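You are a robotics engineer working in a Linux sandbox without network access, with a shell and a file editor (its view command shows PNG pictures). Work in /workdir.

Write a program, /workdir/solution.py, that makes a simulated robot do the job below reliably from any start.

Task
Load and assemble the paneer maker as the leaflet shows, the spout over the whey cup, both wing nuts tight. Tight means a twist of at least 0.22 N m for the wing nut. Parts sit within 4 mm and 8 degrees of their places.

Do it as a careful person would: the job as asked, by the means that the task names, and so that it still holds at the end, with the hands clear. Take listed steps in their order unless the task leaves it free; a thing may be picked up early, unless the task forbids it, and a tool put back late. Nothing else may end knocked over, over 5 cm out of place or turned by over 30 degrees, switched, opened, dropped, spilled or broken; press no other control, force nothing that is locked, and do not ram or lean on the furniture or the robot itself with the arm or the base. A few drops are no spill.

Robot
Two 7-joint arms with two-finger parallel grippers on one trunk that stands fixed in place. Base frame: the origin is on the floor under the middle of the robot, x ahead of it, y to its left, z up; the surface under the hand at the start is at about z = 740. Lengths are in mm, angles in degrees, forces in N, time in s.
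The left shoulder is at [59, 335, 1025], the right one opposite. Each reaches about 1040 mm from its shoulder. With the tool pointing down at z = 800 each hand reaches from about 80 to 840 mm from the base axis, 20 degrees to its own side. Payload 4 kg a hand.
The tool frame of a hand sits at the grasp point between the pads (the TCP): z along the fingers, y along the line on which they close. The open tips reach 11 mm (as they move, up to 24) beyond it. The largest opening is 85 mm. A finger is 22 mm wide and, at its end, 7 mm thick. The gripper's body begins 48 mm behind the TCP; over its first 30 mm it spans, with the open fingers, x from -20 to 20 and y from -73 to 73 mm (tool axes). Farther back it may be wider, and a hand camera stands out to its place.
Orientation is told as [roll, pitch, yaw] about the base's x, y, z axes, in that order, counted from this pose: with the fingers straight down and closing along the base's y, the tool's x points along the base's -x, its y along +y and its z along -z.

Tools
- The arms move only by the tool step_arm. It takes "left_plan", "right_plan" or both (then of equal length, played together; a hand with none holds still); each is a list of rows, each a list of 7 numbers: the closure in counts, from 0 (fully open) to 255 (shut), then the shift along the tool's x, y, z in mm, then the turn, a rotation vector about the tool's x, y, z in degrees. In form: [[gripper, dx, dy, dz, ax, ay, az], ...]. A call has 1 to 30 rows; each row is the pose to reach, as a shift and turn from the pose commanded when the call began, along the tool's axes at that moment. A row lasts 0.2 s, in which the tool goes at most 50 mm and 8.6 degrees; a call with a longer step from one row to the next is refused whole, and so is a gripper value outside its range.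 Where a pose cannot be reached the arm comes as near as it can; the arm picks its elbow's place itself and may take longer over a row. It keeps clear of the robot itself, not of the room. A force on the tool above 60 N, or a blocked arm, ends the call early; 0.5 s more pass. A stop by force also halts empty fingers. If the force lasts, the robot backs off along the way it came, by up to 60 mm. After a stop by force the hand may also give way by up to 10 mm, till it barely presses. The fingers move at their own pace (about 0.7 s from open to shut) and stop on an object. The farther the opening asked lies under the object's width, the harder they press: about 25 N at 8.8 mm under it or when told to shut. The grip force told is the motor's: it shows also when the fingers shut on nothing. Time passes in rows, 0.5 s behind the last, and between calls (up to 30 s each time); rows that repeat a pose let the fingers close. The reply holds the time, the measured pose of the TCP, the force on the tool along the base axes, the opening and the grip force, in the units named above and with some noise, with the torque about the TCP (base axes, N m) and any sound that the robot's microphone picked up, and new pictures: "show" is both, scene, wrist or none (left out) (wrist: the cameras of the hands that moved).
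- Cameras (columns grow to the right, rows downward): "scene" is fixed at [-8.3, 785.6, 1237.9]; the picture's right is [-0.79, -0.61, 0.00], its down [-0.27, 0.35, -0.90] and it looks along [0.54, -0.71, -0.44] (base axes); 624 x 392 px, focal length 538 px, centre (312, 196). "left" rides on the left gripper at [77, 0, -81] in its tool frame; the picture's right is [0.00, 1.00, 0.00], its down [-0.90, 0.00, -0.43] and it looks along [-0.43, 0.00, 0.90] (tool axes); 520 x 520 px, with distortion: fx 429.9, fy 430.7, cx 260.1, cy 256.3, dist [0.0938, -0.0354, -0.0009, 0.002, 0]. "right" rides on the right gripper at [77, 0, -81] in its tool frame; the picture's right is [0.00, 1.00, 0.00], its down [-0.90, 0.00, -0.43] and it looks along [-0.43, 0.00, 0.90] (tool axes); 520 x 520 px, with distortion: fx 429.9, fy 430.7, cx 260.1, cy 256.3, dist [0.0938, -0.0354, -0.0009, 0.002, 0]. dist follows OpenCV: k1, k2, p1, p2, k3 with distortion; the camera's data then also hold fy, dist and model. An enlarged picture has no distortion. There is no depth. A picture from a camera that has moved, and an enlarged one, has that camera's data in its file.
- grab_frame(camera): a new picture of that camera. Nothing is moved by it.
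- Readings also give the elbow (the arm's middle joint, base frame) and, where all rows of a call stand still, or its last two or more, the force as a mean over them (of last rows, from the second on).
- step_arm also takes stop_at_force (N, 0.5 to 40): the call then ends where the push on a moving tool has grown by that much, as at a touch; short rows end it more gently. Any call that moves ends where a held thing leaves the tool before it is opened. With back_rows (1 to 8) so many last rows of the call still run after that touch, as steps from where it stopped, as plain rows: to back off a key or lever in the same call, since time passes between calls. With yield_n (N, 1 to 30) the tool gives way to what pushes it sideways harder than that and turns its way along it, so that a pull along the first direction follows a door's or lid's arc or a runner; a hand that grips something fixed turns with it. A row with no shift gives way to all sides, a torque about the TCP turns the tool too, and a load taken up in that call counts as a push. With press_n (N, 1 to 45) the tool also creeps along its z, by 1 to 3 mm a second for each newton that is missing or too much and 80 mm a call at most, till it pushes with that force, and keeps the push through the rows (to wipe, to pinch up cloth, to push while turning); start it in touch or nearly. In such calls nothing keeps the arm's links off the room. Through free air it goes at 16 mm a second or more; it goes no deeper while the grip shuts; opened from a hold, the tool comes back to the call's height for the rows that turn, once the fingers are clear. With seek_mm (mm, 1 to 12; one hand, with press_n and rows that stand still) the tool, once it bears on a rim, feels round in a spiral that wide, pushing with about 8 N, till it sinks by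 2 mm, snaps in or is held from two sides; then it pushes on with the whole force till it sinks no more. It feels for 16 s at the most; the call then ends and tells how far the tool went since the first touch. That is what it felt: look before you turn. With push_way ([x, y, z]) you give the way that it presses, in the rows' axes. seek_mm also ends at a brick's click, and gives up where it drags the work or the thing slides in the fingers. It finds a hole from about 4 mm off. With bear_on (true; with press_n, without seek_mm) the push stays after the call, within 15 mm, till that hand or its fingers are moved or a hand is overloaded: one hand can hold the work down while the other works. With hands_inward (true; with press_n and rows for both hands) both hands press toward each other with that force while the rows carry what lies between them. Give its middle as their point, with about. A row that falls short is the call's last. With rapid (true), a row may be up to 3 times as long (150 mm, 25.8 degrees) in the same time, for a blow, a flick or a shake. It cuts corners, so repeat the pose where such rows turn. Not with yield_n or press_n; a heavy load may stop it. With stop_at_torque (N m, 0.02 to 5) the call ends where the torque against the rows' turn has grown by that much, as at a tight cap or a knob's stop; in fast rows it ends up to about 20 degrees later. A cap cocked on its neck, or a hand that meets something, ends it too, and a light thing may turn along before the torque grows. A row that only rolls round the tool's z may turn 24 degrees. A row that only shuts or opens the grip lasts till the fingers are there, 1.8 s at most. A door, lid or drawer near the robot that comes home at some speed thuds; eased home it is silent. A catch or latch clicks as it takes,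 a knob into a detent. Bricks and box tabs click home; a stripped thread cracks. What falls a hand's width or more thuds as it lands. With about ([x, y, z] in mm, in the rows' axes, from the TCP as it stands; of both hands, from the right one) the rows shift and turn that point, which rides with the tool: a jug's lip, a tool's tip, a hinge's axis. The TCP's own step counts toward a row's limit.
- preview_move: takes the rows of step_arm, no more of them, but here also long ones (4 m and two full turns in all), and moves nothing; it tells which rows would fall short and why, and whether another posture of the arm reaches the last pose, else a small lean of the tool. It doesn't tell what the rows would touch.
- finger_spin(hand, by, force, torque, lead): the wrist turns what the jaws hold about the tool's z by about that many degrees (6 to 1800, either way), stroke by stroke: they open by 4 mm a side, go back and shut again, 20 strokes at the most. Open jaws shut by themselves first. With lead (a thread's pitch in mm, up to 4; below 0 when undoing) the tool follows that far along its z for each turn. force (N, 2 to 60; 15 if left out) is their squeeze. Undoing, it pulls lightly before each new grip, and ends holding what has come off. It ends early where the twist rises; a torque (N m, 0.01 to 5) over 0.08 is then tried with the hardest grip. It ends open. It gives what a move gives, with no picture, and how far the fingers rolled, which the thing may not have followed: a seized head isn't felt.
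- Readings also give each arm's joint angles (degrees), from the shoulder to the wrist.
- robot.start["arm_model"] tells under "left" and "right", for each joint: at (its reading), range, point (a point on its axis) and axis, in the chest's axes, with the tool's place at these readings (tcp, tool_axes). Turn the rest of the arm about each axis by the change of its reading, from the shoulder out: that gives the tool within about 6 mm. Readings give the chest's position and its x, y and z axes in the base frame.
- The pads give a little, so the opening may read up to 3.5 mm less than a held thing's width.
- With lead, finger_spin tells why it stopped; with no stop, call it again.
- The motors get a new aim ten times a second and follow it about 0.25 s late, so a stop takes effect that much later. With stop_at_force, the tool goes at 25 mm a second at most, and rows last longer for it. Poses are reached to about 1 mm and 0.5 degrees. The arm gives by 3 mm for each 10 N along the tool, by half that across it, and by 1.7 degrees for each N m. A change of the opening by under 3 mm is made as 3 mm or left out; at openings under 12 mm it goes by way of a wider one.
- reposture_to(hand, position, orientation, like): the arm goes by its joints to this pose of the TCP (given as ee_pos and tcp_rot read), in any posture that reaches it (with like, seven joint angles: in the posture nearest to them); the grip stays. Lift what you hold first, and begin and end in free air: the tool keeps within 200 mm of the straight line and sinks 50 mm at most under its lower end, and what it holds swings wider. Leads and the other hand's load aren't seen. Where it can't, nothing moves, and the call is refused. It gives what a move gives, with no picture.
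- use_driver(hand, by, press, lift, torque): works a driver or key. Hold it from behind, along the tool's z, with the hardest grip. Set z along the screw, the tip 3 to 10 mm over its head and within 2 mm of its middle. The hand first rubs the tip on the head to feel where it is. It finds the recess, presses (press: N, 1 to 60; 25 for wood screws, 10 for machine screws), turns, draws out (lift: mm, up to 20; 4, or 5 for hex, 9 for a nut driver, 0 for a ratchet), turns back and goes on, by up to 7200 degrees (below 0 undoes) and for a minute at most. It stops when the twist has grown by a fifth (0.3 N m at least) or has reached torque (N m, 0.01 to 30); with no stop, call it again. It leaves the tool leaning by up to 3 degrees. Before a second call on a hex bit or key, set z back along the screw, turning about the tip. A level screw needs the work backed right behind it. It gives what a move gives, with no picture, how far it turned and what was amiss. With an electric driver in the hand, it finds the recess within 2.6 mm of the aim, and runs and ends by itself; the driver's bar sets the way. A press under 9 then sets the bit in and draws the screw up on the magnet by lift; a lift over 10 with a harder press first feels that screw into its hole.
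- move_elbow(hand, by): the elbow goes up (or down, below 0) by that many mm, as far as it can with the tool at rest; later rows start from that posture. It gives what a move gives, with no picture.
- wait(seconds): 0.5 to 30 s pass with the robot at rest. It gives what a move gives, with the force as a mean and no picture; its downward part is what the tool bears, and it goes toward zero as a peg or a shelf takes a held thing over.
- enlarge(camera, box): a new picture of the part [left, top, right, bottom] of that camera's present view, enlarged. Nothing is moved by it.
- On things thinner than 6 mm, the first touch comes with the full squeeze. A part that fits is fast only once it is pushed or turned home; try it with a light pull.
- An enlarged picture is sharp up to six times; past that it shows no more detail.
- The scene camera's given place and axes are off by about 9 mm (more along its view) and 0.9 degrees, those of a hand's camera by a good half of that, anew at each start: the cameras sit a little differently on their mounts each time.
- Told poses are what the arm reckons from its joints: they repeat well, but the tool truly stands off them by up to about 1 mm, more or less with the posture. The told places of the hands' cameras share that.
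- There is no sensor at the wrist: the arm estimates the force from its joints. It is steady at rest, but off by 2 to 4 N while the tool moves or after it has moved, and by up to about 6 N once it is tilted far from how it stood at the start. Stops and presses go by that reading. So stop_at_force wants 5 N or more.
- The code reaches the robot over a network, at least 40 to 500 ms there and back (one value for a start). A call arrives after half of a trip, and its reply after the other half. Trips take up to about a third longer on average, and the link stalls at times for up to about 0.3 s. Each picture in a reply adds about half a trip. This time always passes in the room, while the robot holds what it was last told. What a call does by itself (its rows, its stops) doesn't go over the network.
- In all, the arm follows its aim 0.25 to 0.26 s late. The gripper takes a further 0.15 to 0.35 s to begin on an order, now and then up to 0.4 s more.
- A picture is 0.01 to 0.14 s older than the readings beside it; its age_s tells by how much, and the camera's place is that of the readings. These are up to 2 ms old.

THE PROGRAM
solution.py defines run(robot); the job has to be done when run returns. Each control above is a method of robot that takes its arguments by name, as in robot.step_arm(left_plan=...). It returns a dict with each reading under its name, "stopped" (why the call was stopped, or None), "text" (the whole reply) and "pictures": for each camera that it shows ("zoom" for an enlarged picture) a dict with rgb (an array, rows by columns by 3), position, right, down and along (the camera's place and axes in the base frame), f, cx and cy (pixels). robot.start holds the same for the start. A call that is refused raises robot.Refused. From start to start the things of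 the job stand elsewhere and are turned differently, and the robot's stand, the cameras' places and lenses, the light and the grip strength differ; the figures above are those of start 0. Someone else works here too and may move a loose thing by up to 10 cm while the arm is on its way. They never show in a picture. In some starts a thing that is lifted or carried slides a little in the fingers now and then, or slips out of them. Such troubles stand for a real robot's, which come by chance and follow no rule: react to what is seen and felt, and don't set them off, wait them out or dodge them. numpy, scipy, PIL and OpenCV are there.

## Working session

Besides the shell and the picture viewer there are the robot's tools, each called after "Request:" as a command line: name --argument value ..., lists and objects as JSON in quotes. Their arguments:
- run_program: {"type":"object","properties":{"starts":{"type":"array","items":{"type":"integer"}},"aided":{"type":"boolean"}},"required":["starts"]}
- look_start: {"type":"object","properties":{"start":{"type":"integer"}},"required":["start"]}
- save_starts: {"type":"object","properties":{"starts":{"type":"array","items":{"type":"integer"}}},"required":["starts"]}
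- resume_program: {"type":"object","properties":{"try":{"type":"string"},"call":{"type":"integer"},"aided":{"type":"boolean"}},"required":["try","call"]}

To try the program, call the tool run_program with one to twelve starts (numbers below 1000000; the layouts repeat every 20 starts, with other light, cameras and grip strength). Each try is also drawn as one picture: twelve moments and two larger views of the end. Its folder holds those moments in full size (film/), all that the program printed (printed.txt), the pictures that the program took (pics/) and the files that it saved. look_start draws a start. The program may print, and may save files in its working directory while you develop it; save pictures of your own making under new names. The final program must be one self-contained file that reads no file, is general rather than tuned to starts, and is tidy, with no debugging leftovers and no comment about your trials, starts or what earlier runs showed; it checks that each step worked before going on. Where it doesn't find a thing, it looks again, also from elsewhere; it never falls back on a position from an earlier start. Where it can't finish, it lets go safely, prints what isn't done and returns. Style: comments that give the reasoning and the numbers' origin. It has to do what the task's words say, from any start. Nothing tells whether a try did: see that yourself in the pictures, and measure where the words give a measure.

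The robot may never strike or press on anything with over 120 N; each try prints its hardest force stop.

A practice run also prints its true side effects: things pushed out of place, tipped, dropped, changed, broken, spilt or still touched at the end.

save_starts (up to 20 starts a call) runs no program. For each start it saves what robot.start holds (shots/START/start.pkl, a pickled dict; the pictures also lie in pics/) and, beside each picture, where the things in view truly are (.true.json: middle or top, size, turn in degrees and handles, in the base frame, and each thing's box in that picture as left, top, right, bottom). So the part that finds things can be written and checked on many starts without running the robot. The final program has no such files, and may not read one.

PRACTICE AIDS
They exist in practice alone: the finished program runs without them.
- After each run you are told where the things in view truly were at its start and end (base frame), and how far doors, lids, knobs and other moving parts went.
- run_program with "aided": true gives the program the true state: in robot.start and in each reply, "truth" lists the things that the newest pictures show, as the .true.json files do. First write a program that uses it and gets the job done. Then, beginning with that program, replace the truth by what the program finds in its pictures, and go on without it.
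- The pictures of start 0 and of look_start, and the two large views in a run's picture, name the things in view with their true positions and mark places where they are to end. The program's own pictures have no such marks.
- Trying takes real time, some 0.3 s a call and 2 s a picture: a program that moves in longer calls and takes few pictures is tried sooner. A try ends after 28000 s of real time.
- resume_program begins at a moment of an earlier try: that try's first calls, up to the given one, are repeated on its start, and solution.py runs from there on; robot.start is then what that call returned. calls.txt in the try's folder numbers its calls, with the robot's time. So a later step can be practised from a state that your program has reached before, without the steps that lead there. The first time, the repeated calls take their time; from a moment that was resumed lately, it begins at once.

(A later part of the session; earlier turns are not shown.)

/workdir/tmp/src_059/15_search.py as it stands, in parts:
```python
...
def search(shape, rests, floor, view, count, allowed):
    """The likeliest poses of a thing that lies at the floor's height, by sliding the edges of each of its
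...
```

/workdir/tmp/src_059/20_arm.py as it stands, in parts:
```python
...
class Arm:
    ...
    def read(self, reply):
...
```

View /workdir/tmp/m.png

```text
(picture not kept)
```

```bash
cd /workdir && python3 - <<'E'
L=[l.split() for l in open('runs/059_start367/calls.txt')]
pic=[l for l in L if l[3] in('enlarge','grab_frame')]
print(len(pic))
n=257-len(pic)
for i in range(179,190): print(i,pic[i-n])
a=int(pic[183-n][0]);b=int(pic[186-n][0])
for l in L[a-3:b+1]: print(l)
E
cat src/70_job.py | sed -n 1,330p
```

```text
254
179 ['479', '948.5', 's', 'enlarge']
180 ['481', '952.4', 's', 'enlarge']
181 ['483', '956.4', 's', 'enlarge']
182 ['485', '960.1', 's', 'enlarge']
183 ['488', '989.5', 's', 'enlarge']
184 ['494', '1004.2', 's', 'enlarge']
185 ['496', '1006.1', 's', 'enlarge']
186 ['505', '1025.6', 's', 'enlarge']
187 ['507', '1029.3', 's', 'enlarge']
188 ['510', '1035.8', 's', 'enlarge']
189 ['515', '1047.8', 's', 'enlarge']
['486', '987.7', 's', 'step_arm']
['487', '989.3', 's', 'step_arm']
['488', '989.5', 's', 'enlarge']
['489', '993.0', 's', 'step_arm']
['490', '994.3', 's', 'step_arm']
['491', '996.1', 's', 'step_arm']
['492', '1001.6', 's', 'step_arm']
['493', '1004.0', 's', 'step_arm']
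['494', '1004.2', 's', 'enlarge']
['495', '1005.9', 's', 'step_arm']
['496', '1006.1', 's', 'enlarge']
['497', '1007.4', 's', 'step_arm']
['498', '1009.3', 's', 'step_arm']
['499', '1010.6', 's', 'step_arm']
['500', '1012.3', 's', 'step_arm']
['501', '1017.7', 's', 'step_arm']
['502', '1023.0', 's', 'step_arm']
['503', '1023.8', 's', 'step_arm']
['504', '1025.5', 's', 'step_arm']
['505', '1025.6', 's', 'enlarge']
['506', '1029.2', 's', 'step_arm']


# ---------------------------------------------------------------- the job

ATTEMPTS, SEARCHES = 20, 3      # for one part; a search goes over the whole table
RESTACKINGS = 3
EASY = 14      # plans that cost more than this hold the part badly, or pass close by other things
SPOT = Shape(Tube(100, 0, 1))      # a patch of the table to look at


class Job:
    """The leaflet's steps, done by one arm at a time."""

    def __init__(self, robot):
        self.bench = Bench()
        self.workers = [Worker(robot, side, self.bench) for side in ("left", "right")]
        self.worker = self.workers[0]
        self.base_seen_by = None
        self.tight_nuts = self.restackings = 0
        self.drags = self.searches = 0      # that the present part has taken

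    def engage(self, worker):
        if worker is not self.worker:
            self.worker.park()
            self.worker = worker
        return worker

    def nearest_worker(self, point):
        return min(self.workers, key=lambda worker: length((point - worker.shoulder)[:2]) - 80 * (worker is self.worker))

    # -------- finding things

    def set_up(self):
        for worker in self.workers:
            worker.move(shift(0, 0, 1120 - worker.pose[2, 3]) @ worker.pose, 40)
            worker.reposture(worker.parking)
        points, views = [], []
        for worker in self.workers:
            points.append(calibrate(worker))
            views += self.overview(worker, 0)
        self.bench.leaflet = leaflet_from(np.vstack(points))
        self.bench.base = self.find_fixture(BASE, views)
        self.bench.boards = [self.find_fixture(kind, views) for kind in LAID_OUT]
        self.bench.place_wall()
        for board in self.bench.boards:
            self.survey(board.middle, LAID_OUT[board.shape], spilt=False)

    def overview(self, worker, aside):
        """Pictures of an arm's half of the table, from above all that stands there."""
        poses = [aimed_at(np.array([x + aside, worker.sign * (y - aside), TABLE]), (0, worker.sign * slant, -1), 450, 180)
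                 for y, slant in ((120, 0), (380, 0.12)) for x in (640, 420)]
        views = [worker.look() for pose in poses if worker.reposture(pose)]
        worker.reposture(worker.parking)
        return views

    def find_fixture(self, kind, views):
        """The base or a board in the overview, or else in new ones from other places."""
        def plausible(places):
            """A board lies beside the base, some 300 mm off. A table's corner with the floor beyond looks much like one."""
            return kind is BASE or np.abs(np.linalg.norm((places - self.bench.base.middle)[..., :2], axis=-1) - 310) < 130

        def under_eye(places, view):
            away = np.array([np.linalg.norm(places - other.eye, axis=1) for other in views])
            return (away[views.index(view)] < away.min(0) + 12) & plausible(places)

        for aside in (50, -50, 90, None):
            found = [thing for thing in sightings(kind, kind.rests, TABLE, views, self.bench.blockers(), under_eye)
                     if plausible(thing.middle)]
            trace("fixture", locals())
            if found and found[0].score > SEEN:
                return found[0]
            if aside:
                views = [view for worker in self.workers for view in self.overview(worker, aside)]
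        raise Setback(f"the {kind.name} is nowhere to be seen")

    def survey(self, middle, kinds, spilt):
        """Look for parts round a point of the table; if they may have been spilt, in any pose."""
        bench, worker = self.bench, self.engage(self.nearest_worker(middle))
        views = []
        for _ in worker.tour(Thing(SPOT, shift(*middle[:2], TABLE + BOARD_THICKNESS)), 440):
            views += [worker.look()] + (worker.look_in_quarters() if min(kind.radius for kind in kinds) < 25 else [])
        for index, board in enumerate(bench.boards):
            if length((board.middle - middle)[:2]) < 100:
                seen = checked(board, views, bench.blockers(), 6)
                bench.boards[index] = seen if seen.score > SEEN else board
        others = [bench.leaflet, bench.base, *bench.fitted.values()]
        found = []
        for kind, (height, bears) in itertools.product(kinds, bench.floors()[:None if spilt else 1]):
            found += sightings(kind, kind.rests + kind.spills * spilt, height, views, others,
                               lambda places, view: (np.abs(places - middle)[:, :2].max(1) < 210) & bears(places))
        bench.take_stock(found)
        trace("survey", locals())

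    def find(self, kind):
        """A loose part of this kind, first one that lies in the way on the base. A missing one is looked for
        where it was last; if none at all is known, the search widens."""
        def known(least):
            return [part for part in bench.loose if part.shape is kind and part.score > least]

        bench = self.bench
        last = [(part.middle, bench.wanted(kind)) for part in bench.lost if part.shape is kind][-1:]
        own, other = (board.middle for board in sorted(bench.boards, key=lambda board: kind not in LAID_OUT[board.shape]))
        wider = [own, bench.base.middle, other, own + 150 * unit(own - other), other + 150 * unit(other - own),
                 own + 150 * EX, other + 150 * EX]
        for spot, enough in last + [(spot, 1) for spot in wider]:
            if len(known(SEEN)) < enough and all(length((spot - done)[:2]) > 70 for done in bench.searched):
                bench.searched.append(spot)
                self.survey(spot, [kind], spilt=True)
        if not known(GLIMPSED):
            bench.searched = []
            self.searches += 1
            raise Setback(f"no {kind.name} is to be seen")
        return max(known(GLIMPSED), key=lambda part: part.score + (part.gap([bench.base, *bench.fitted.values()]) < 2))

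    def examine(self, part):
        """Look closely at a loose part from two sides, and put it on record as seen."""
        bench, worker = self.bench, self.worker
        views = [worker.look([part], 18) for _ in worker.tour(part)]
        seen = right_way_up(recognise(part, views, bench.blockers(part)))
        trace("examine", locals())
        bench.loose.remove(part)
        sure = SEEN * (1.5 if part.shape is NUT else 1)      # other steel things can pass for half a nut
        if seen.score < sure or seen.gap(bench.firm) < -9 or seen.gap(bench.things()) > 5 or bench.already_fitted(seen):
            bench.doubts.append(part)
            raise Lost(f"the {part.shape.name} is not where it seemed to be", part)
        bench.loose.append(seen)
        return seen

    def measure_base(self, views=(), close=()):
        """Measure the base with the arm at work. It stands loose, so it may have shifted, a little or far."""
        bench, worker = self.bench, self.worker
        seen = checked(bench.base, views, bench.blockers(bench.base), 6)
        for distance in (300, 440):
            if seen.score > SEEN:
                break
            views = [worker.look() for _ in worker.tour(bench.base, distance)]
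            seen = checked(bench.base, views, bench.blockers(bench.base), 10)
            if seen.score <= SEEN:
                anywhere = sightings(BASE, BASE.rests, TABLE, views, [bench.leaflet], lambda places, view: True)
                seen = best_of([seen, *anywhere])
        trace("base", locals())
        if seen.score <= SEEN:
            raise Setback("the base is nowhere to be seen")
        bench.move_base(seen)
        bench.move_base(checked(seen, views, bench.blockers(seen), 2.5))
        for place in (AT_RING, AT_PINS):
            mark = bench.marks.setdefault(place, Thing(place.kind, bench.goal(place)))
            others = bench.blockers(bench.base)
            for pair in filter(None, (close, views)):
                if all(view.shows(mark.skin, others).mean() > 0.6 for view in pair):
                    seen = fit(mark, pair, others, 2, (1, 1, 1, 0.01, 0.01, 0.01))
                    bench.marks[place] = seen if seen.score > SEEN else mark
                    trace("mark", locals())
                    break
        self.base_seen_by = worker

    # -------- fitting a part

    def plans(self, part, place, workers):
        """What to do with a part, the best first, and None where a way fails: take it to its place, else to a
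        spot where it can be taken better, else get hold of it anyhow, else slide it free, which may tip it."""
        def cheapest(planner, *details, some=workers):
            plans = filter(None, [planner(worker, *details) for worker in some])
            return min(plans, key=lambda plan: plan.cost + 1.5 * (plan.worker is not self.worker), default=None)

        def by_way_of(spots, grip):
            for spot in spots if hold(grip) else ():
                aside = cheapest(plan_transfer, part, grip, spot)
                laid = aside and Thing(kind, aside.release @ inverse(aside.style))
                onward = aside and cheapest(plan_transfer, laid, GRIPS[kind], place, some=self.workers)
                if onward and onward.cost < EASY:
                    return aside
            return None

        bench, kind = self.bench, part.shape
        hold = functools.cache(lambda grip: cheapest(plan_transfer, part, grip, None))
        yield cheapest(plan_transfer, part, GRIPS[kind], place)
        if not place:
            return
        near = (bench.goal(place)[:3, 3] + part.middle + self.nearest_worker(part.middle).parking[:3, 3]) / 3
        yield by_way_of(bench.free_spots(part, near)[:24:4], GRIPS[kind])
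        if kind is NUT:
            yield by_way_of(bench.edge_spots(part, near)[:24], SIDE_GRIPS[NUT][0])
        yield from map(hold, (*SIDE_GRIPS.get(kind, ()), GRIPS[kind]))
        way = way_out(bench, part, place)
        if way is not None and self.drags < 4:
            yield cheapest(plan_drag, part, way)

    def fetch(self, place):
        """Take up a part for this place, or what lies on it. Returns where it is to go next, if anywhere in particular."""
        needed = self.find(place.kind)
        part = self.bench.top_of_heap(needed)
        place = place if part is needed else None
        worker, workers = self.nearest_worker(part.middle), self.workers
        while True:
            # The arms' frames differ by a millimetre or two, so each goes by its own pictures.
            if self.engage(worker) is not self.base_seen_by:
                self.measure_base()
            part = self.examine(part)
            if place and self.bench.sits(place, part):
                self.bench.loose.remove(part)
                return self.bench.count_as_fitted(place, part)
            plan = next(filter(None, self.plans(part, place, workers)), None)
            if not plan:
                part.score /= 2      # its twin gets its turn first, which may make room
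                raise Setback(f"there is no way to take the {part.shape.name}")
            trace("plan", locals())
            if plan.worker is worker:
                break
            worker, workers = plan.worker, [plan.worker]
        self.bench.searched = []
        if plan.grip:
            worker.pick(part, plan)
        else:
            self.drags += 1
            worker.drag(part, plan)
        return plan.place

    def sight_goal(self, place, release):
        """With the held part over its place, measure both from where the hand stands, so that the errors of
        arm and camera cancel. Returns the goal, or None if the base is no longer there."""
        bench, worker = self.bench, self.worker
        guides, views = bench.guides(place), []
        for pose in worker.hover(place, release):
            worker.travel(pose)
            views.append(worker.look(worker.load(worker.pose) + guides, 8))
        view = views[-1]
        worker.measure_hold(view)
        if not guides:
            return place.pose
        spread = (1, 1, 1 if place.on_post else 0.3, 0.01, 0.01, 0.01)
        seen = [fit(guide, views, bench.blockers(bench.base), 2.5, spread) for guide in guides]
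        moved = np.average([new.middle - old.middle for new, old in zip(seen, guides)], 0,
                           [(new.score + 1e-3) ** 2 * view.scale_at(new.middle) ** 4 for new in seen])
        trace("goal", locals())
        return shift(moved) @ bench.goal(place) if best_of(seen).score > GLIMPSED and length(moved) < 3 else None

    def put(self, place):
        """Set the held part down at a place. Returns it as it was left."""
        worker = self.worker
        for again in range(3):
            release = plan_release(worker, worker.held, worker.grip, inverse(worker.held.pose), place)[1]
            if release is None:
                break
            goal = self.sight_goal(place, release)
            if goal is None and again:      # the guides are hidden, but the base has just been measured
                goal = self.bench.goal(place)
            if goal is not None:
                release = worker.lined_up(place, goal)
                if (worker.leeway(release)[0] < -4
                        or crowding(worker, release, worker.held, worker.grip.width, 0.0) == np.inf):
                    continue
                part, = worker.load(release)
                try:
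                    seated = worker.lower(release, place)
                except Lost:
                    seated = True      # from right over its place it has most likely fallen in; a look will tell
                if seated:
                    worker.let_go(place.entry + LOOK_HEIGHT + 10)
                    self.bench.loose.append(part)
                    return part
            self.measure_base()
        raise Setback(f"the {place.kind.name} does not go into its place")

    def put_aside(self):
        """Lay the held part on a free spot, from as low as can be: upright if the hand can, else so that it is
        easy to take again, else as it hangs."""
        bench, worker = self.bench, self.worker
        part, = worker.load(worker.pose)
        near = (worker.pose + worker.parking)[:3, 3] / 2
        manners = (90, ONE_WAY), (180, EITHER_WAY if part.shape is BAR else ALL_ROUND[::4])
        for lying in [None] + [(shift(0, 0, fall) @ as_it_lies(part, tilt), spins)
                               for tilt, spins in manners for fall in (0, 4, 10, 20, 40)]:
            for spot in bench.free_spots(part, near, lying)[:60:2]:
                if plan_release(worker, worker.held, worker.grip, inverse(worker.held.pose), spot)[1] is not None:
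                    return self.put(spot)
        raise Setback("there is no free spot on the boards")

    def inspect(self, place, part):
        """See that a part sits at its place, and count it as fitted if so."""
        bench, worker = self.bench, self.worker
        for _ in range(3):
            wide, close = zip(*[(worker.look(), worker.look([part, *bench.guides(place)], 10)) for _ in worker.tour(part)])
            self.measure_base(wide, close)
            seen = right_way_up(recognise(part, close, bench.blockers(part)))
            trace("inspect", locals())
            if bench.sits(place, seen):
                bench.loose.remove(part)
                bench.count_as_fitted(place, seen)
                return
        raise Setback(f"the {part.shape.name} does not sit right")

    def stack_upset(self):
        """Look at the open stack from aside. A layer that has been pushed off counts as loose again, with those on it."""
        bench, worker = self.bench, self.worker
        places = bench.open_stack()
        if not places or self.restackings == RESTACKINGS:
            return False
        layers = [bench.fitted[place] for place in places]
        wide, close = zip(*[(worker.look(), worker.look(layers, 25)) for _ in worker.tour(layers[0])])
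        self.measure_base(wide, close)
        seen = layers_seen(layers, close, [thing for thing in bench.blockers() if thing not in layers])
        trace("stack", locals())
        for index, (old, new) in enumerate(zip(layers, seen)):
            # Two looks at a layer that has not moved differ by less than 2.5 mm.
            if new.score > SEEN and length((new.middle - old.middle)[:2]) > 2.5 and not bench.sits(places[index], new):
                print(f"Stacking again: the {old.shape.name} has been pushed aside.")
                self.restackings += 1
                bench.loose += seen[index:]
                for place in places[index:]:
                    del bench.fitted[place]
                return True
        return False

    def fit_part(self, place):
        """Get a part into this place, unless an earlier step turns out to be undone."""
        self.drags = self.searches = 0
        for again in range(ATTEMPTS):
            try:
                if self.worker.held:
                    self.put_aside()
                if (again or place.kind is HOOP) and self.stack_upset():
                    return
                target = self.fetch(place)
                part = target and self.put(target)
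                if target is place:
                    self.inspect(place, part)
            except Setback as why:
                print(f"Trying again: {why}.")
                if isinstance(why, Lost):
```

```bash
cd /workdir && cat src/20_arm.py
```

```text
# ---------------------------------------------------------------- the arms

UPPER_ARM, FOREARM, WRIST_TO_TCP = 420.8, 314.3, 309.5    # from the told arm model
SHOULDER = np.array([60.0, 330.0, 1025.0])                # the left one
JOINT_AXES = np.array([-EZ, EY, EZ, EY, EZ, EY, EZ])
LINKS = [shift(0, 0, link) for link in (0, 0, UPPER_ARM, 0, FOREARM, 0, 0)]
FOREARM_SHAPE = Shape(Tube(46, -FOREARM, 0))
ELBOW_GIRTH = 75.0                                        # how far its housing stands out
# Balls round the wrist, the camera and the palm: their middles in the tool frame, and their radii.
BULGES, GIRTHS = np.array([(0, 0, -WRIST_TO_TCP, 1), (45, 0, -125, 1), (0, 0, -73, 1)]), np.array([55, 78, 80])
# Joint ranges to plan in: inside the told ones, off the stretched elbow and wrist, and off the trunk.
JOINT_LOW = np.array([-150, -60, -90, 16, -125, 14, -160])
JOINT_HIGH = np.array([62, 110, 90, 140, 125, 110, 160])
FULL_OPENING = 85.2


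def between(start, end, step, step_angle=7.5, extra_roll=0.0):
    """Poses on the straight way; the tool's z swings the short way while it rolls evenly."""
    lean = swing(start[:3, 2], end[:3, 2])
    rest = inverse(turn(lean) @ start) @ end
    roll = heading(rest[:2, 0]) + extra_roll
    way = end[:3, 3] - start[:3, 3]
    count = int(np.ceil(max(length(way) / step, np.hypot(length(lean), roll) / step_angle, 1)))
    poses = []
    for part in np.arange(1, count + 1) / count:
        pose = turn(lean * part) @ start @ turn(roll * part * EZ)
        pose[:3, 3] = start[:3, 3] + way * part
        poses.append(pose)
    return poses


def joint_frames(joints):
    """The left arm's frames from shoulder to wrist, and its joints' axes."""
    frames = np.array(list(itertools.accumulate((turn(angle * axis) @ link for angle, axis, link
                                                 in zip(joints, JOINT_AXES, LINKS)), np.matmul, initial=shift(SHOULDER))))
    return frames, np.einsum("nij,nj->ni", frames[:-1, :3, :3], JOINT_AXES)


class Arm:
    """One arm with its gripper and camera."""

    def __init__(self, robot, side, wall):
        self.robot, self.side, self.wall = robot, side, wall
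        self.sign = 1 if side == "left" else -1
        self.mirror = np.diag([1.0, self.sign, 1.0, 1.0])      # the right arm is the left one's mirror image
        self.shoulder = SHOULDER * [1, self.sign, 1]
        self.camera = Camera()
        self.zero_errors = np.zeros(7)      # of the joints' readings
        self.correction = np.eye(4)         # what these make of a told pose in the present posture
        self.closure, self.aim = 0.0, np.eye(4)
        self.read(robot.start)
        self.aim = self.pose

    def read(self, reply):
        self.stopped = reply.get("stopped")
        self.joints = np.array(reply[self.side + "_joint angles"], float)
        before, self.correction = self.correction, shift_and_turn(self.zero_errors @ self.joint_motions())
        self.aim = self.correction @ inverse(before) @ self.aim
        pose = shift(reply[self.side + "_ee_pos"])
        pose[:3, :3] = Rotation.from_euler("xyz", reply[self.side + "_tcp_rot"], degrees=True).as_matrix()
        self.pose = self.correction @ pose @ FINGERS_DOWN
        self.opening = reply[self.side + "_gripper_width"]
        self.squeeze = reply[self.side + "_gripper_force"]
        self.force = np.array(reply[self.side + "_wrist_force"], float)
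        self.torque = np.array(reply[self.side + "_ft_torque"], float)
        return reply

    def joint_motions(self):
        """How a degree of each joint moves the hand, as a shift and a turn about the base's origin."""
        frames, axes = joint_frames(self.joints)
        points, axes = carry(self.mirror, frames[:-1, :3, 3]), self.sign * carry(self.mirror, axes)
        return np.hstack([np.radians(np.cross(points, axes)), axes])

    def trim_aim(self):
        """Rows count from the commanded pose, which is not told. The tool comes to rest some 0.3 mm off it,
        anew each time, so the aim is reckoned along and only drawn gently toward the readings."""
        rest = inverse(self.aim) @ self.pose
        self.aim = self.aim @ shift(0.2 * rest[:3, 3]) @ turn(0.4 * turn_vector(rest))

    def posture(self, poses):
        """Joint angles for these tool poses with the elbow straight up (third joint at zero)."""
        poses = self.mirror @ np.reshape(poses, (-1, 4, 4)) @ self.mirror
        wrist = poses[:, :3, 3] - WRIST_TO_TCP * poses[:, :3, 2] - SHOULDER
        around = np.arctan2(wrist[:, 1], wrist[:, 0])
        bend = ((wrist ** 2).sum(1) - UPPER_ARM ** 2 - FOREARM ** 2) / (2 * UPPER_ARM * FOREARM)
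        elbow = np.arccos(np.clip(bend, -1, 1))
        lift = (np.arctan2(np.hypot(wrist[:, 0], wrist[:, 1]), wrist[:, 2])
                - np.arctan2(FOREARM * np.sin(elbow), UPPER_ARM + FOREARM * np.cos(elbow)))
        forearm = Rotation.from_euler("ZY", np.column_stack([around, lift + elbow])).as_matrix()
        hand = forearm.transpose(0, 2, 1) @ poses[:, :3, :3] * [-1, -1, 1]
        return np.degrees(np.column_stack([
            -around, lift, np.zeros(len(poses)), elbow, np.arctan2(hand[:, 1, 2], hand[:, 0, 2]),
            np.arccos(np.clip(hand[:, 2, 2], -1, 1)), np.arctan2(hand[:, 2, 1], -hand[:, 2, 0])]))

    def leeway(self, poses):
        """How many degrees the joints stay inside their ranges at these poses; 2 mm from the wall count as one."""
        joints = self.posture(poses)
        bulges = (np.reshape(poses, (-1, 4, 4))[:, :3] @ BULGES.T).transpose(0, 2, 1)
        return np.minimum(np.minimum(joints - JOINT_LOW, JOINT_HIGH - joints).min(1),
                          (self.wall.distance(bulges) - GIRTHS).min(1) / 2)

    def elbows(self, poses):
        """Where the elbow will be at each pose. The robot gets there by the least change of its joints,
        which swings the elbow far aside when the hand rolls."""
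        joints, places = self.joints.copy(), []
        for wanted in self.mirror @ np.array(poses) @ self.mirror @ shift(0, 0, -WRIST_TO_TCP) @ turn(180 * EZ):
            for _ in range(2):
                frames, axes = joint_frames(joints)
                rates = np.hstack([np.radians(np.cross(axes, (frames[-1] - frames[:-1])[:, :3, 3])), axes])
                miss = np.r_[(wanted - frames[-1])[:3, 3], turn_vector(wanted @ inverse(frames[-1]))]
                joints += rates @ np.linalg.solve(rates.T @ rates + 0.01 * np.eye(6), miss)
            places.append(frames[3, :3, 3])
        return carry(self.mirror, places)

    def free_rows(self, poses):
        """How many of the poses leave the elbow clear of the wall. If none does, the elbow is raised first."""
        for _ in range(4):
            now, *gaps = self.wall.distance(self.elbows([self.aim, *poses]))
            count = np.argmin([gap > min(ELBOW_GIRTH, now - 1) for gap in gaps] + [False])
            if count:
                return count
            trace("elbow", dict(note=(now, self.joints)))
            with contextlib.suppress(self.robot.Refused):
                self.read(self.robot.move_elbow(hand=self.side, by=100))
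        raise Setback("the elbow would touch the wall")

    def strain(self, poses):
        """A cost for each pose: an upright hand and joints far from their ends are best."""
        leeway = self.leeway(poses)
        tilt = np.degrees(np.arccos(np.clip(-poses[..., 2, 2], -1, 1)))
        cost = 2.5 * ramp(leeway, 20, 0) + (tilt / 40) ** 2 + (self.posture(poses)[:, 6] / 300) ** 2
        return np.where(leeway > 0, cost, np.inf)

    def forearm(self, pose):
        around, lift, _, elbow = self.posture(pose)[0, :4]
        return Thing(FOREARM_SHAPE, shift(carry(pose, -WRIST_TO_TCP * EZ))
                     @ turn(-self.sign * around * EZ) @ turn((lift + elbow) * EY))

    def way(self, start, end, step):
        """The straight way, rolling round the side that the last joint allows; None if there is none."""
        for extra_roll in (0, -360, 360):
            poses = between(start, end, step, extra_roll=extra_roll)
            if self.leeway(poses).min() > -4 and np.abs(np.diff(self.posture([start] + poses), axis=0)).max() < 60:
                return poses
        return None

    def send(self, rows, **options):
        """One call of step_arm, with rows of shift and turn."""
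        plan = np.column_stack([np.full(len(rows), self.closure), rows]).round(3).tolist()
        try:
            reply = self.read(self.robot.step_arm(**{self.side + "_plan": plan}, **options))
        except self.robot.Refused as why:
            raise Setback(f"the robot refused a move: {why}") from None
        self.aim = self.aim @ shift_and_turn(rows[-1])
        if not self.stopped and ("out of reach" in reply["text"] or length((self.aim - self.pose)[:3, 3]) > 5):
            self.stopped = "it fell short"
        if self.stopped:
            self.aim = self.pose
        self.trim_aim()

    def play(self, poses, **options):
        """Go through the poses. Returns False if the robot stopped on the way."""
        while poses:
            count = self.free_rows(poses[:23])     # 23 rows stay under a half turn
            steps, poses = inverse(self.aim) @ np.array(poses[:count]), poses[count:]
            self.send(np.hstack([steps[:, :3, 3], turn_vector(steps)]), **options)
            if self.stopped:
                return False
        return True

    def move(self, pose, step, **options):
        return self.play(between(self.aim, pose, step), **options)

    def roll(self, angle, step, **options):
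        """Turn about the tool's z alone. Returns the torque that is then felt against a clockwise turn."""
        angles = spaced(0, angle or 1e-3, step)[1:]
        while len(angles):
            count = self.free_rows([self.aim @ turn(angle * EZ) for angle in angles])
            self.send(np.outer(angles[:count], [0, 0, 0, 0, 0, 1]), **options)
            angles = [] if self.stopped else angles[count:] - angles[count - 1]
        return -self.torque @ self.pose[:3, 2]

    def set_opening(self, width):
        closure = float(np.clip(round(255 * (1 - width / FULL_OPENING)), 0, 255))
        if closure != self.closure:
            self.closure = closure
            self.send(np.zeros((1, 6)))

    def reposture(self, pose):
        """Go by the joints to the elbow-up posture at this pose. Returns False if the robot finds no way."""
        angles = Rotation.from_matrix((pose @ FINGERS_DOWN)[:3, :3]).as_euler("xyz", degrees=True)
        try:
            self.read(self.robot.reposture_to(hand=self.side, position=pose[:3, 3].tolist(),
                                              orientation=angles.tolist(), like=self.posture(pose)[0].tolist()))
        except self.robot.Refused:
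            return False
        self.aim = self.pose if self.stopped else self.correction @ pose
        return not self.stopped

    def picture(self, middle, half):
        """A square cut of the camera's view. Always an enlarged picture, as these have no distortion."""
        middle = np.clip(middle, half, FRAME - half)
        box = [int(round(v)) for v in (*(middle - half), *(middle + half))]
        picture = self.robot.enlarge(camera=self.side, box=box)["pictures"]["zoom"]
        view = View(picture, self.camera, self.opening, self.correction)
        self.pose = view.tool      # newer than the last move's reading
        self.trim_aim()
        return view

    def look(self, things=(), margin=0.0):
        """A picture of the whole view, or of some things with a margin (mm) round them."""
        if not things:
            return self.picture(np.zeros(2), FRAME // 2)
        camera = self.pose @ self.camera.mount @ self.camera.error
        local = carry(inverse(camera), np.vstack([thing.skin for thing in things]))
        scale = FOCAL / np.maximum(local[:, 2:], 1.0)
        low, high = (FRAME / 2 + end(scale * (local[:, :2] + out), 0) for end, out in ((np.min, -margin), (np.max, margin)))
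        return self.picture(np.round((low + high) / 2),
                            int(np.clip(max(high - low) / 2, FRAME / 12, FRAME / 2)))      # sharp up to six times

    def look_in_quarters(self):
        """The whole view as four overlapping pictures, for things of a fingernail's size."""
        return [self.picture(np.array(corner), int(0.29 * FRAME)) for corner in itertools.product((0, FRAME), repeat=2)]
```

```bash
cd /workdir && awk '$4!="step_arm" && $4!="enlarge"' runs/059_start367/calls.txt | awk '{printf "%s:%s:%s  ", $1,$2,$4} END{print ""}'; python3 - <<'E'
L=[l.split() for l in open('/workdir/runs/059_start367/calls.txt')]
t=0;out=[];k=3
for l in L:
    d=float(l[1])-t;t=float(l[1])
    if l[3]=='enlarge': out.append('[%d]'%k);k+=1
    else: out.append(('' if l[3]=='step_arm' else l[3][:3])+'%.1f'%d)
    if int(l[0])%50==0: out.append('\n#%s'%l[0])
print(' '.join(out))
E
cat src/65_nuts.py; sed -n 330,400p src/70_job.py
```

```text
2:9.7:reposture_to  4:19.0:reposture_to  5:27.5:reposture_to  7:30.2:reposture_to  9:33.1:reposture_to  11:39.0:reposture_to  13:43.7:reposture_to  15:52.7:reposture_to  17:57.1:reposture_to  19:64.0:reposture_to  21:76.2:reposture_to  23:78.8:reposture_to  25:81.1:reposture_to  27:84.7:reposture_to  29:87.1:reposture_to  31:89.7:reposture_to  32:98.2:reposture_to  34:100.9:reposture_to  36:104.2:reposture_to  38:107.9:reposture_to  40:116.9:reposture_to  42:119.7:reposture_to  44:124.2:reposture_to  46:128.4:reposture_to  48:140.4:reposture_to  50:143.1:reposture_to  52:145.4:reposture_to  54:149.0:reposture_to  56:151.4:reposture_to  58:154.0:reposture_to  168:374.1:wait  216:455.5:wait  360:724.2:move_elbow  622:1256.9:move_elbow  
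1.0 rep8.7 1.2 rep8.1 rep8.5 [3] rep2.5 [4] rep2.8 [5] rep5.8 [6] rep4.6 [7] rep8.9 [8] rep4.3 [9] rep6.8 [10] rep12.0 [11] rep2.5 [12] rep2.2 [13] rep3.4 [14] rep2.3 [15] rep2.5 rep8.5 [16] rep2.5 [17] rep3.2 [18] rep3.6 [19] rep8.9 [20] rep2.7 [21] rep4.4 [22] rep4.1 [23] rep11.8 [24] rep2.5 
#50 [25] rep2.1 [26] rep3.4 [27] rep2.3 [28] rep2.5 8.6 [29] 2.4 [30] 7.8 2.8 [31] [32] [33] [34] [35] 2.3 [36] [37] [38] [39] [40] 19.4 [41] 2.3 [42] 3.5 [43] 3.1 [44] 2.0 3.1 [45] 3.5 1.3 1.8 5.5 1.2 [46] 1.6 2.0 1.6 1.6 2.3 1.6 [47] [48] 
#100 3.0 [49] [50] 5.0 4.3 [51] 3.1 [52] 3.7 [53] 2.9 [54] 5.0 2.8 [55] 3.5 1.3 1.8 5.4 1.8 [56] 1.9 3.2 1.6 1.9 1.5 2.1 [57] [58] 5.4 1.0 [59] [60] 6.8 [61] 3.2 [62] 2.9 5.4 2.6 [63] 3.5 1.5 1.8 5.6 2.6 [64] 1.4 2.8 1.3 
#150 1.8 1.6 1.4 [65] [66] 4.7 [67] [68] 4.6 [69] 3.0 [70] 2.8 1.5 [71] 3.7 1.3 wai1.2 1.8 5.4 1.6 [72] 1.6 2.0 1.1 1.8 2.0 1.5 [73] [74] 4.8 [75] [76] 2.7 [77] 3.1 [78] 1.6 4.1 [79] 3.6 1.4 1.9 5.1 [80] 1.5 1.9 1.5 1.6 2.0 
#200 1.4 [81] [82] 4.4 [83] [84] 3.5 [85] 2.9 [86] 2.3 1.7 [87] 3.6 2.3 wai1.2 1.8 5.4 1.3 [88] 1.6 1.8 1.1 1.6 1.8 1.5 [89] [90] 2.1 [91] [92] 2.9 [93] [94] 2.3 [95] [96] 8.0 [97] 2.9 [98] 2.3 2.0 [99] 3.7 1.5 2.0 5.1 [100] 1.6 
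#250 5.3 2.3 1.2 2.8 1.8 1.2 [101] [102] 1.9 [103] [104] 2.5 [105] 2.3 [106] 2.2 3.5 [107] 3.8 1.4 2.0 4.8 [108] 1.6 3.0 1.6 1.8 1.4 1.4 [109] [110] 2.9 [111] [112] 3.9 3.8 [113] 2.3 [114] 2.9 [115] 3.2 [116] 4.0 3.1 [117] 3.6 1.2 1.9 5.4 
#300 4.0 [118] 1.8 [119] 2.0 5.2 5.3 4.2 1.4 3.4 1.6 1.6 [120] [121] 2.8 [122] [123] 3.9 [124] 2.9 [125] 6.1 3.9 [126] 2.5 [127] 4.9 [128] 2.8 [129] 1.9 1.2 [130] 3.5 1.3 1.8 4.3 [131] 1.5 [132] 1.6 5.2 5.3 2.6 1.6 3.2 2.1 1.9 [133] [134] 
#350 2.4 [135] [136] 3.8 3.7 [137] 3.8 [138] 2.1 mov3.1 1.8 [139] 2.9 [140] 3.1 2.1 [141] 3.7 1.3 1.8 5.4 1.0 [142] 1.9 [143] 1.6 5.3 5.2 2.7 1.6 3.0 1.4 1.5 [144] [145] 3.6 [146] [147] 3.4 [148] 2.6 [149] 2.7 5.3 [150] 3.5 1.5 1.8 4.9 [151] 
#400 1.3 [152] 1.6 5.3 5.3 1.8 1.2 2.9 1.6 1.6 [153] [154] 2.9 [155] [156] 3.5 [157] 2.9 [158] 2.2 1.8 [159] 3.3 1.3 1.8 5.5 [160] 1.5 [161] 1.6 5.4 5.3 1.7 1.5 2.9 1.4 1.8 [162] [163] 3.5 [164] [165] 3.4 [166] 3.1 [167] 6.1 3.7 [168] 2.4 
#450 [169] 3.3 [170] 3.6 [171] 1.9 3.5 [172] 3.8 1.2 2.0 4.9 [173] 1.5 [174] 1.6 4.0 1.3 2.2 1.6 1.4 [175] [176] 2.4 [177] [178] 3.6 3.9 [179] 3.8 [180] 3.8 [181] 3.5 [182] 27.6 1.6 [183] 3.5 1.3 1.8 5.5 2.4 [184] 1.7 [185] 1.3 1.9 1.3 1.7 
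#500 5.4 5.3 0.8 1.7 [186] 3.6 [187] 2.7 3.7 [188] 3.6 1.2 1.9 5.1 [189] 1.5 [190] 1.6 4.0 1.6 2.0 2.2 1.7 [191] [192] 2.1 [193] [194] 3.0 [195] 3.0 [196] 11.9 5.3 2.1 [197] 3.3 1.5 1.8 5.5 1.6 [198] 1.3 1.9 1.4 1.7 1.4 1.6 [199] 2.9 
#550 [200] 3.9 5.4 4.9 [201] 3.4 1.2 1.9 5.4 2.8 [202] 1.1 [203] 1.6 2.6 1.4 1.9 1.7 1.5 [204] [205] 2.9 [206] [207] 4.7 [208] 2.8 [209] 11.6 1.7 [210] 3.4 1.2 1.9 3.5 [211] 1.4 1.8 1.4 1.6 1.4 1.6 [212] 3.1 [213] 2.8 5.3 1.6 [214] 3.6 
#600 1.2 1.9 5.4 5.5 0.8 [215] 1.3 [216] 1.6 2.7 1.3 1.9 2.1 1.5 [217] [218] 2.4 [219] [220] 4.5 0.8 mov1.3 1.1 3.7 [221] 2.7 [222] 1.8 [223] 2.7 [224] 2.2 3.7 [225] 2.2 2.7 1.4 2.4 1.3 4.4 [226] 1.0 0.9 1.3 6.0 1.5 4.5 [227] 1.0 0.9 
#650 1.4 6.9 1.2 4.5 [228] 1.1 0.8 1.3 4.5 1.5 4.5 [229] 1.1 1.0 1.4 4.5 1.2 4.5 [230] 1.1 0.8 1.3 4.4 1.5 4.4 [231] 1.0 0.9 1.4 4.5 1.5 4.6 [232] 1.0 0.9 1.5 4.4 1.4 4.5 [233] 1.1 0.9 1.4 4.5 1.4 4.5 [234] 1.0 0.9 1.4 
#700 4.5 1.4 4.5 [235] 1.1 0.9 1.2 2.1 2.4 2.1 2.0 2.1 2.0 2.5 1.8 1.5 4.5 [236] 1.0 0.9 1.4 2.6 0.9 0.8 0.9 0.9 0.9 0.8 0.9 0.9 2.0 2.1 2.8 2.1 2.0 2.1 1.2 1.5 4.5 [237] 1.1 0.8 1.5 2.0 2.8 2.1 2.0 2.1 0.9 0.8 
#750 0.8 0.9 0.8 0.9 0.8 0.9 0.9 1.4 1.4 0.8 0.9 1.5 1.4 0.8 1.4 1.3 1.6 0.7 1.4 0.8 1.4 1.0 3.7 [238] 1.5 1.4 1.4 [239] 5.4 3.7 [240] 2.3 [241] 2.7 [242] 2.3 4.9 [243] 1.9 1.5 1.2 3.9 1.4 4.5 [244] 1.0 0.9 1.4 4.8 1.4 
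#800 4.5 [245] 1.1 0.9 1.4 4.4 1.5 4.5 [246] 1.0 0.9 1.7 4.4 1.5 4.6 [247] 1.1 0.9 1.4 4.5 1.4 4.5 [248] 1.1 0.9 1.4 4.5 1.4 4.9 [249] 1.0 0.9 1.4 5.0 1.4 4.5 [250] 1.1 0.8 1.3 4.4 1.4 4.5 [251] 1.1 0.8 1.3 4.6 1.2 4.6 
#850 [252] 1.1 0.8 1.2 4.5 1.6 4.6 [253] 1.0 0.9 1.2 2.1 2.4 2.1 2.0 2.1 2.0 2.1 1.8 1.2 4.6 [254] 1.1 0.8 1.7 2.0 2.0 2.5 2.1 2.0 2.1 2.0 1.9 1.2 4.5 [255] 1.1 0.8 1.3 2.0 2.0 2.6 1.9 1.4 1.3 1.5 1.0 2.5 [256] 1.6 
#900 4.0


# ---------------------------------------------------------------- screwing down a wing nut
# A rigid grip would drag the light base about. So the jaws stay loosely round the hub, as a fork,
# and the pads' edges push the wings.

FORK, CLEAR_OF_WINGS = 22, 50     # openings; the hub is 15.4 mm wide and the wings span 39.6 mm
STROKE = 180 + 38                 # half a turn, and the play before the pads' edges meet the wings
BRISK = 12                        # degrees a row; any faster and the whole arm swings to help the wrist
NUT_SEAT = 195.0                  # the top of the washer
# The task asks for 0.22 N m. The twist reads 0.1 N m off, anew after each move, so it has to read well over that
# twice. The wings also pry at the jaws, with about 25 N for each N m, and that has to agree.
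TIGHT_TWIST, TIGHT_SQUEEZE = 0.4, 8.0


def fork_pose(worker, nut):
    """Where the strokes begin: as upright as the arm's reach allows, and with the last joint's range evenly shared."""
    leans = leaning((0, 1), *[(tilt, 12) for tilt in range(4, 25, 4)])
    poses = shift(nut.middle) @ np.array([lean @ spin for lean in leans for spin in ALL_ROUND])
    poses = poses @ FINGERS_DOWN @ shift(0, 0, -tip_reach(FORK))
    passes = [poses @ shift(0, 0, -20)] + [poses @ turn(angle * EZ) for angle in spaced(0, STROKE, 25)]
    pose = easiest(worker, poses, passes, lambda pose: (180 - tilt_of(pose)) / 2.5, np.inf)[1]
    if pose is None:
        raise Setback("the wing nut is out of reach")
    return pose


def follow_nut(worker, nut):
    """The nut as it sits now. It can only have turned and sunk, unless the base has been moved."""
    view = worker.look([nut], 14)
    for turns in (range(0, 180, 10), [0]):
        nut = best_of(fit(Thing(NUT, nut.pose @ turn(angle * EZ)), [view], [], 2, (0.5, 0.5, 2, 0.1, 0.1, 10))
                      for angle in turns)
    trace("nut", locals())
    if nut.score < SEEN:
        raise Setback("the wing nut is not between the fingers")
    return nut


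def rolled(start, pose):
    """How far the tool has rolled since the start, from -30 to 330 degrees."""
    return (heading((inverse(start) @ pose)[:, 0]) + 30) % 360 - 30


def turn_gently(worker, angle, idle):
    """Turn the fork, and stop if the nut comes tight. idle: what the twist reads without load.
    A stop comes late and a tight nut turns the base along, so after any resistance the steps are small."""
    start, wary, signs = worker.aim, 0, 0
    for _ in range(80):
        rest = angle - rolled(start, worker.aim)
        if rest < (-25 if wary else 2):
            break
        twist = (worker.roll(1.5, 1.5) if wary else worker.roll(min(rest, 28), 4, stop_at_torque=0.4)) - idle
        wary = 8 if worker.stopped or worker.squeeze > 1.7 else max(wary - 1, 0)
        signs += twist > TIGHT_TWIST and worker.squeeze > TIGHT_SQUEEZE
        if signs == 2:
            return True
    return False


def screw_down(worker, nut):
    """Turn a nut on its post till it is tight on the washer. Returns it as it then sits."""
    home = fork_pose(worker, nut)
    worker.set_opening(CLEAR_OF_WINGS)
    worker.travel(home @ shift(0, 0, -20))
    home = shift(-nut.middle) @ home
    idle, tight, resisted = [], False, False
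    for _ in range(24):      # it has 8 mm to go, at 1.25 mm a turn
        nut = follow_nut(worker, nut)
        gap = nut.pose[2, 3] - TABLE - NUT_SEAT
        if tight:
            break
        if worker.feel_to(between(worker.aim, shift(nut.middle) @ home, 4)) > 2.5:
            break
        start = (heading((inverse(worker.aim) @ nut.pose)[:, 0]) + 20) % 180 - 20
        idle.append(worker.roll(start, BRISK))
        worker.set_opening(FORK)
        if gap < 2.5 or resisted:
            tight = turn_gently(worker, STROKE - start, np.mean(idle))
        else:
            worker.roll(STROKE - start, BRISK, stop_at_torque=0.55)
            resisted = bool(worker.stopped)
        worker.set_opening(CLEAR_OF_WINGS)
        idle.append(worker.roll(-rolled(home, worker.aim), BRISK))
    worker.move(worker.aim @ shift(0, 0, -20), 8)
    if not tight or gap > 3.5:
        raise Setback("the wing nut has not come tight on its washer")
    return nut
                if isinstance(why, Lost):
                    self.bench.lost.append(why.part)
            if place in self.bench.fitted:
                return
            if self.searches == SEARCHES:
                break
        raise Setback(f"the {place.kind.name} could not be fitted")

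    def tighten(self, place):
        bench = self.bench
        for _ in range(3):
            try:
                worker = self.engage(min(self.workers, key=lambda one: length(bench.fitted[place].middle - one.shoulder)))
                self.measure_base()
                nut = bench.fitted[place]
                nut = recognise(nut, [worker.look([nut], 10) for _ in worker.tour(nut)], bench.blockers(nut))
                bench.fitted[place] = screw_down(worker, nut)
                self.tight_nuts += 1
                return
            except Setback as why:
                print(f"Trying again: {why}.")
        raise Setback("a wing nut could not be tightened")

    def do(self):
        self.set_up()
        while len(self.bench.fitted) < len(PLACES):
            place = PLACES[len(self.bench.fitted)]
            trace("step", locals())
            self.fit_part(place)
        trace("step", dict(self=self, place=None))
        for place in PLACES[-2:]:
            self.tighten(place)

    def undone(self):
        return ([f"fitting a {place.kind.name}" for place in PLACES if place not in self.bench.fitted]
                + ["tightening a wing nut"] * (NUT.count - self.tight_nuts))

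    def clear_hands(self):
        """Lay down what is still held, and draw the hand back."""
        for lay_down in (self.put_aside, self.worker.put_down_here):
            if self.worker.held:
                with contextlib.suppress(Setback):
                    lay_down()
        try:
            self.worker.park()
        except Setback as why:
            print(f"The hand is not drawn back, as {why}.")


def run(robot):
    job = Job(robot)
    try:
        job.do()
        print("The paneer maker is loaded and assembled, and both wing nuts are tight.")
    except Setback as why:
        print(f"Stopped, as {why}. Not done: {', '.join(job.undone())}.")
    job.clear_hands()
```

```bash
cd /workdir && cmp solution.py tmp/solution_059.py && cat > solution.py <<'E'
def run(robot):
    print(robot.start["text"][:900])
E
cat dev/rec.py | head -70
```

```text
# ======== DEV ONLY
import pickle,time
class Rec:
    """wraps the robot: logs calls, keeps truth"""
    def __init__(s,robot,quiet=False):
        s._r=robot;s.start=robot.start;s.Refused=robot.Refused;s.truth=robot.start.get('truth');s.n=0;s.f=open('calls_full.txt','w');s.pics=[];s.w={k:robot.start.get(k+'_gripper_width',85) for k in('left','right')};s.tag='';s.t=0
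    def __getattr__(s,name):
        fn=getattr(s._r,name)
        def call(**kw):
            s.n+=1
            brief={k:(v if not k.endswith('_plan') else (len(v),v[-1])) for k,v in kw.items()}
            try: r=fn(**kw)
            except s.Refused as e:
                print(s.n,'REFUSED',name,brief,e);print('##',s.n,name,brief,'REFUSED',e,file=s.f,flush=True);raise
            if r.get('truth'): s.truth=r['truth']
            s.t=r.get('t',s.t)
            for k in s.w: s.w[k]=r.get(k+'_gripper_width',s.w[k])
            side='left' if 'left' in str(kw.get('hand',''))+str(kw.get('camera',''))+' '.join(kw) else 'right'
            other='right' if side=='left' else 'left'
            print('##',s.n,name,brief,'=>',' | '.join(l.replace(side+'_','') for l in r['text'].split('\n') if not l.startswith((other,'chest',side+'_elbow',side+' joints allow'))),file=s.f,flush=True)
            for c,P in (r.get('pictures') or {}).items():
                d={k:v for k,v in P.items() if k!='rgb'}
                with open('views.pkl','ab') as f: pickle.dump(dict(n=s.n,cam=kw.get('camera',c),zoom=c=='zoom',w=s.w.get(kw.get('camera',c),85),tag=s.tag,truth=r.get('truth'),pic={k:v for k,v in d.items() if k!='jpg'}),f)
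            return r
        return call
    def things(s,name): return [t for t in s.truth if t['name']==name]
np.set_printoptions(suppress=True,precision=2,linewidth=170)
```

Request:
resume_program --try "059_start367" --call 490

```text
start 367: the program ran to its end; ended at 994 s after 0 calls; force stops 1, the hardest at 60 N; side effects: pp right is still touched; pp washer0 is still touched; picture: runs/060_start367/film.png
truly, at the start (base frame, mm): paneer maker base middle [654.0, 106.0, 846.0], turned 89.0 degrees; drip dish middle [605.0, 502.0, 758.0], turned 16.0 degrees; whey cup middle [642.0, -259.0, 762.0], turned 5.0 degrees; drain disc middle [477.0, 493.0, 751.0], turned 14.0 degrees; cake of curd middle [478.0, 393.0, 755.0], turned -108.0 degrees; drain disc middle [497.0, 265.0, 754.0], turned 134.0 degrees; cake of curd middle [611.0, 394.0, 758.0], turned -88.0 degrees; cheese hoop middle [744.0, 329.0, 781.0], turned -36.0 degrees; follower middle [613.0, 284.0, 768.0], turned 90.0 degrees; press bar middle [730.0, -163.0, 757.0], turned -71.0 degrees; spring seat middle [487.0, -121.0, 754.0], turned 40.0 degrees; press spring middle [488.0, -282.0, 765.0], turned 120.0 degrees; thick washer middle [759.0, -297.0, 751.0], turned 44.0 degrees; spring seat middle [650.0, -195.0, 754.0], turned -154.0 degrees; press spring middle [609.0, -190.0, 765.0], turned -97.0 degrees; thick washer middle [462.0, -208.0, 742.0], turned -9.0 degrees
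truly, at the end (base frame, mm): paneer maker base middle [654.0, 106.0, 846.0], turned 90.0 degrees; drip dish middle [639.0, 106.0, 798.0], turned 89.0 degrees; whey cup middle [713.0, 105.0, 774.0], turned -55.0 degrees; drain disc middle [629.0, 107.0, 798.0], turned -115.0 degrees; cake of curd middle [629.0, 106.0, 834.0], turned -177.0 degrees; drain disc middle [628.0, 107.0, 822.0], turned 152.0 degrees; cake of curd middle [630.0, 106.0, 810.0], turned -64.0 degrees; cheese hoop middle [629.0, 107.0, 825.0], turned -72.0 degrees; follower middle [629.0, 107.0, 860.0], turned 63.0 degrees; press bar middle [629.0, 107.0, 886.0], turned 89.0 degrees; spring seat middle [630.0, 186.0, 897.0], turned 73.0 degrees; press spring middle [630.0, 186.0, 916.0], turned 81.0 degrees; thick washer middle [760.0, -295.0, 751.0], turned 42.0 degrees; spring seat middle [628.0, 26.0, 897.0], turned 104.0 degrees; press spring middle [628.0, 27.0, 916.0], turned 148.0 degrees; thick washer middle [630.0, 186.0, 933.0], turned -23.0 degrees
t: 994.3
left_ee_pos: [309.4, 496.0, 1099.5]
left_tcp_rot: [-0.1, 0.2, 179.9]
left_wrist_force: [1.1, 0.6, 0.9]
left_mean force: [1.12, 0.64, 0.82]
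left_ft_torque: [-0.11, 0.18, 0.11]
left_gripper_width: 85.1
left_gripper_force: 0.1
left_joint angles: [-5.4, -2.9, 27.2, 99.2, 1.3, 83.2, 32.5]
left_elbow: [41.0, 333.9, 1444.9]
right_ee_pos: [766.8, -298.6, 770.2]
right_tcp_rot: [-14.4, 4.2, -159.7]
right_wrist_force: [0.2, 2.2, 1.9]
right_mean force: [-0.39, 1.51, 1.14]
right_ft_torque: [-0.32, -0.04, -0.12]
right_gripper_width: 23.2
right_gripper_force: 23.4
right_joint angles: [-3.5, 75.1, 2.5, 26.7, -17.5, 81.0, 28.3]
right_elbow: [465.9, -359.9, 1133.0]
right joints allow a turn about the tool's z of: [210.0, -150.0]
chest position: [0.0, -0.0, 1024.9]
chest axes: [[1.0, 0.0, 0.0], [0.0, 1.0, 0.0], [0.0, 0.0, 1.0]]
stops so far: 1, the hardest at 60 N
```

```bash
cd /workdir && cp tmp/solution_059.py solution.py && wc -l solution.py
```

```text
2308 solution.py
```

```bash
cd /workdir && python3 - <<'E'
import glob,re,os,numpy as np
for f in sorted(glob.glob('runs/*/calls_full.txt')):
    b=int(f.split('/')[1][:3])
    if b<40: continue
    L=open(f).read().split('\n');stops=0;out=[]
    for l in L:
        m=re.search(r'wrist_force: (\[[^\]]*\])',l)
        s=re.search(r'stops so far: (\d+), the hardest at (\d+)',l)
        new=s and int(s.group(1))>stops
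        if s: stops=int(s.group(1))
        if m:
            F=np.array(eval(m.group(1)))
            if np.linalg.norm(F)>25 or new:
                p=re.search(r'ee_pos: (\[[^\]]*\])',l).group(1)
                out.append('   '+l[:l.index('=>')][:120]+' F=%s p=%s %s'%(F,p,'STOP %s'%s.group(2) if new else ''))
    if out:
        print(f,len(L));print('\n'.join(out[:4]))
E
ls -d runs/*/calls_full.txt | awk -F/ '{print $2}' | awk -F_start '$1>=40 && $2%20==7'
```

```text
042_start207
047_start247
048_start267
054_start327
```

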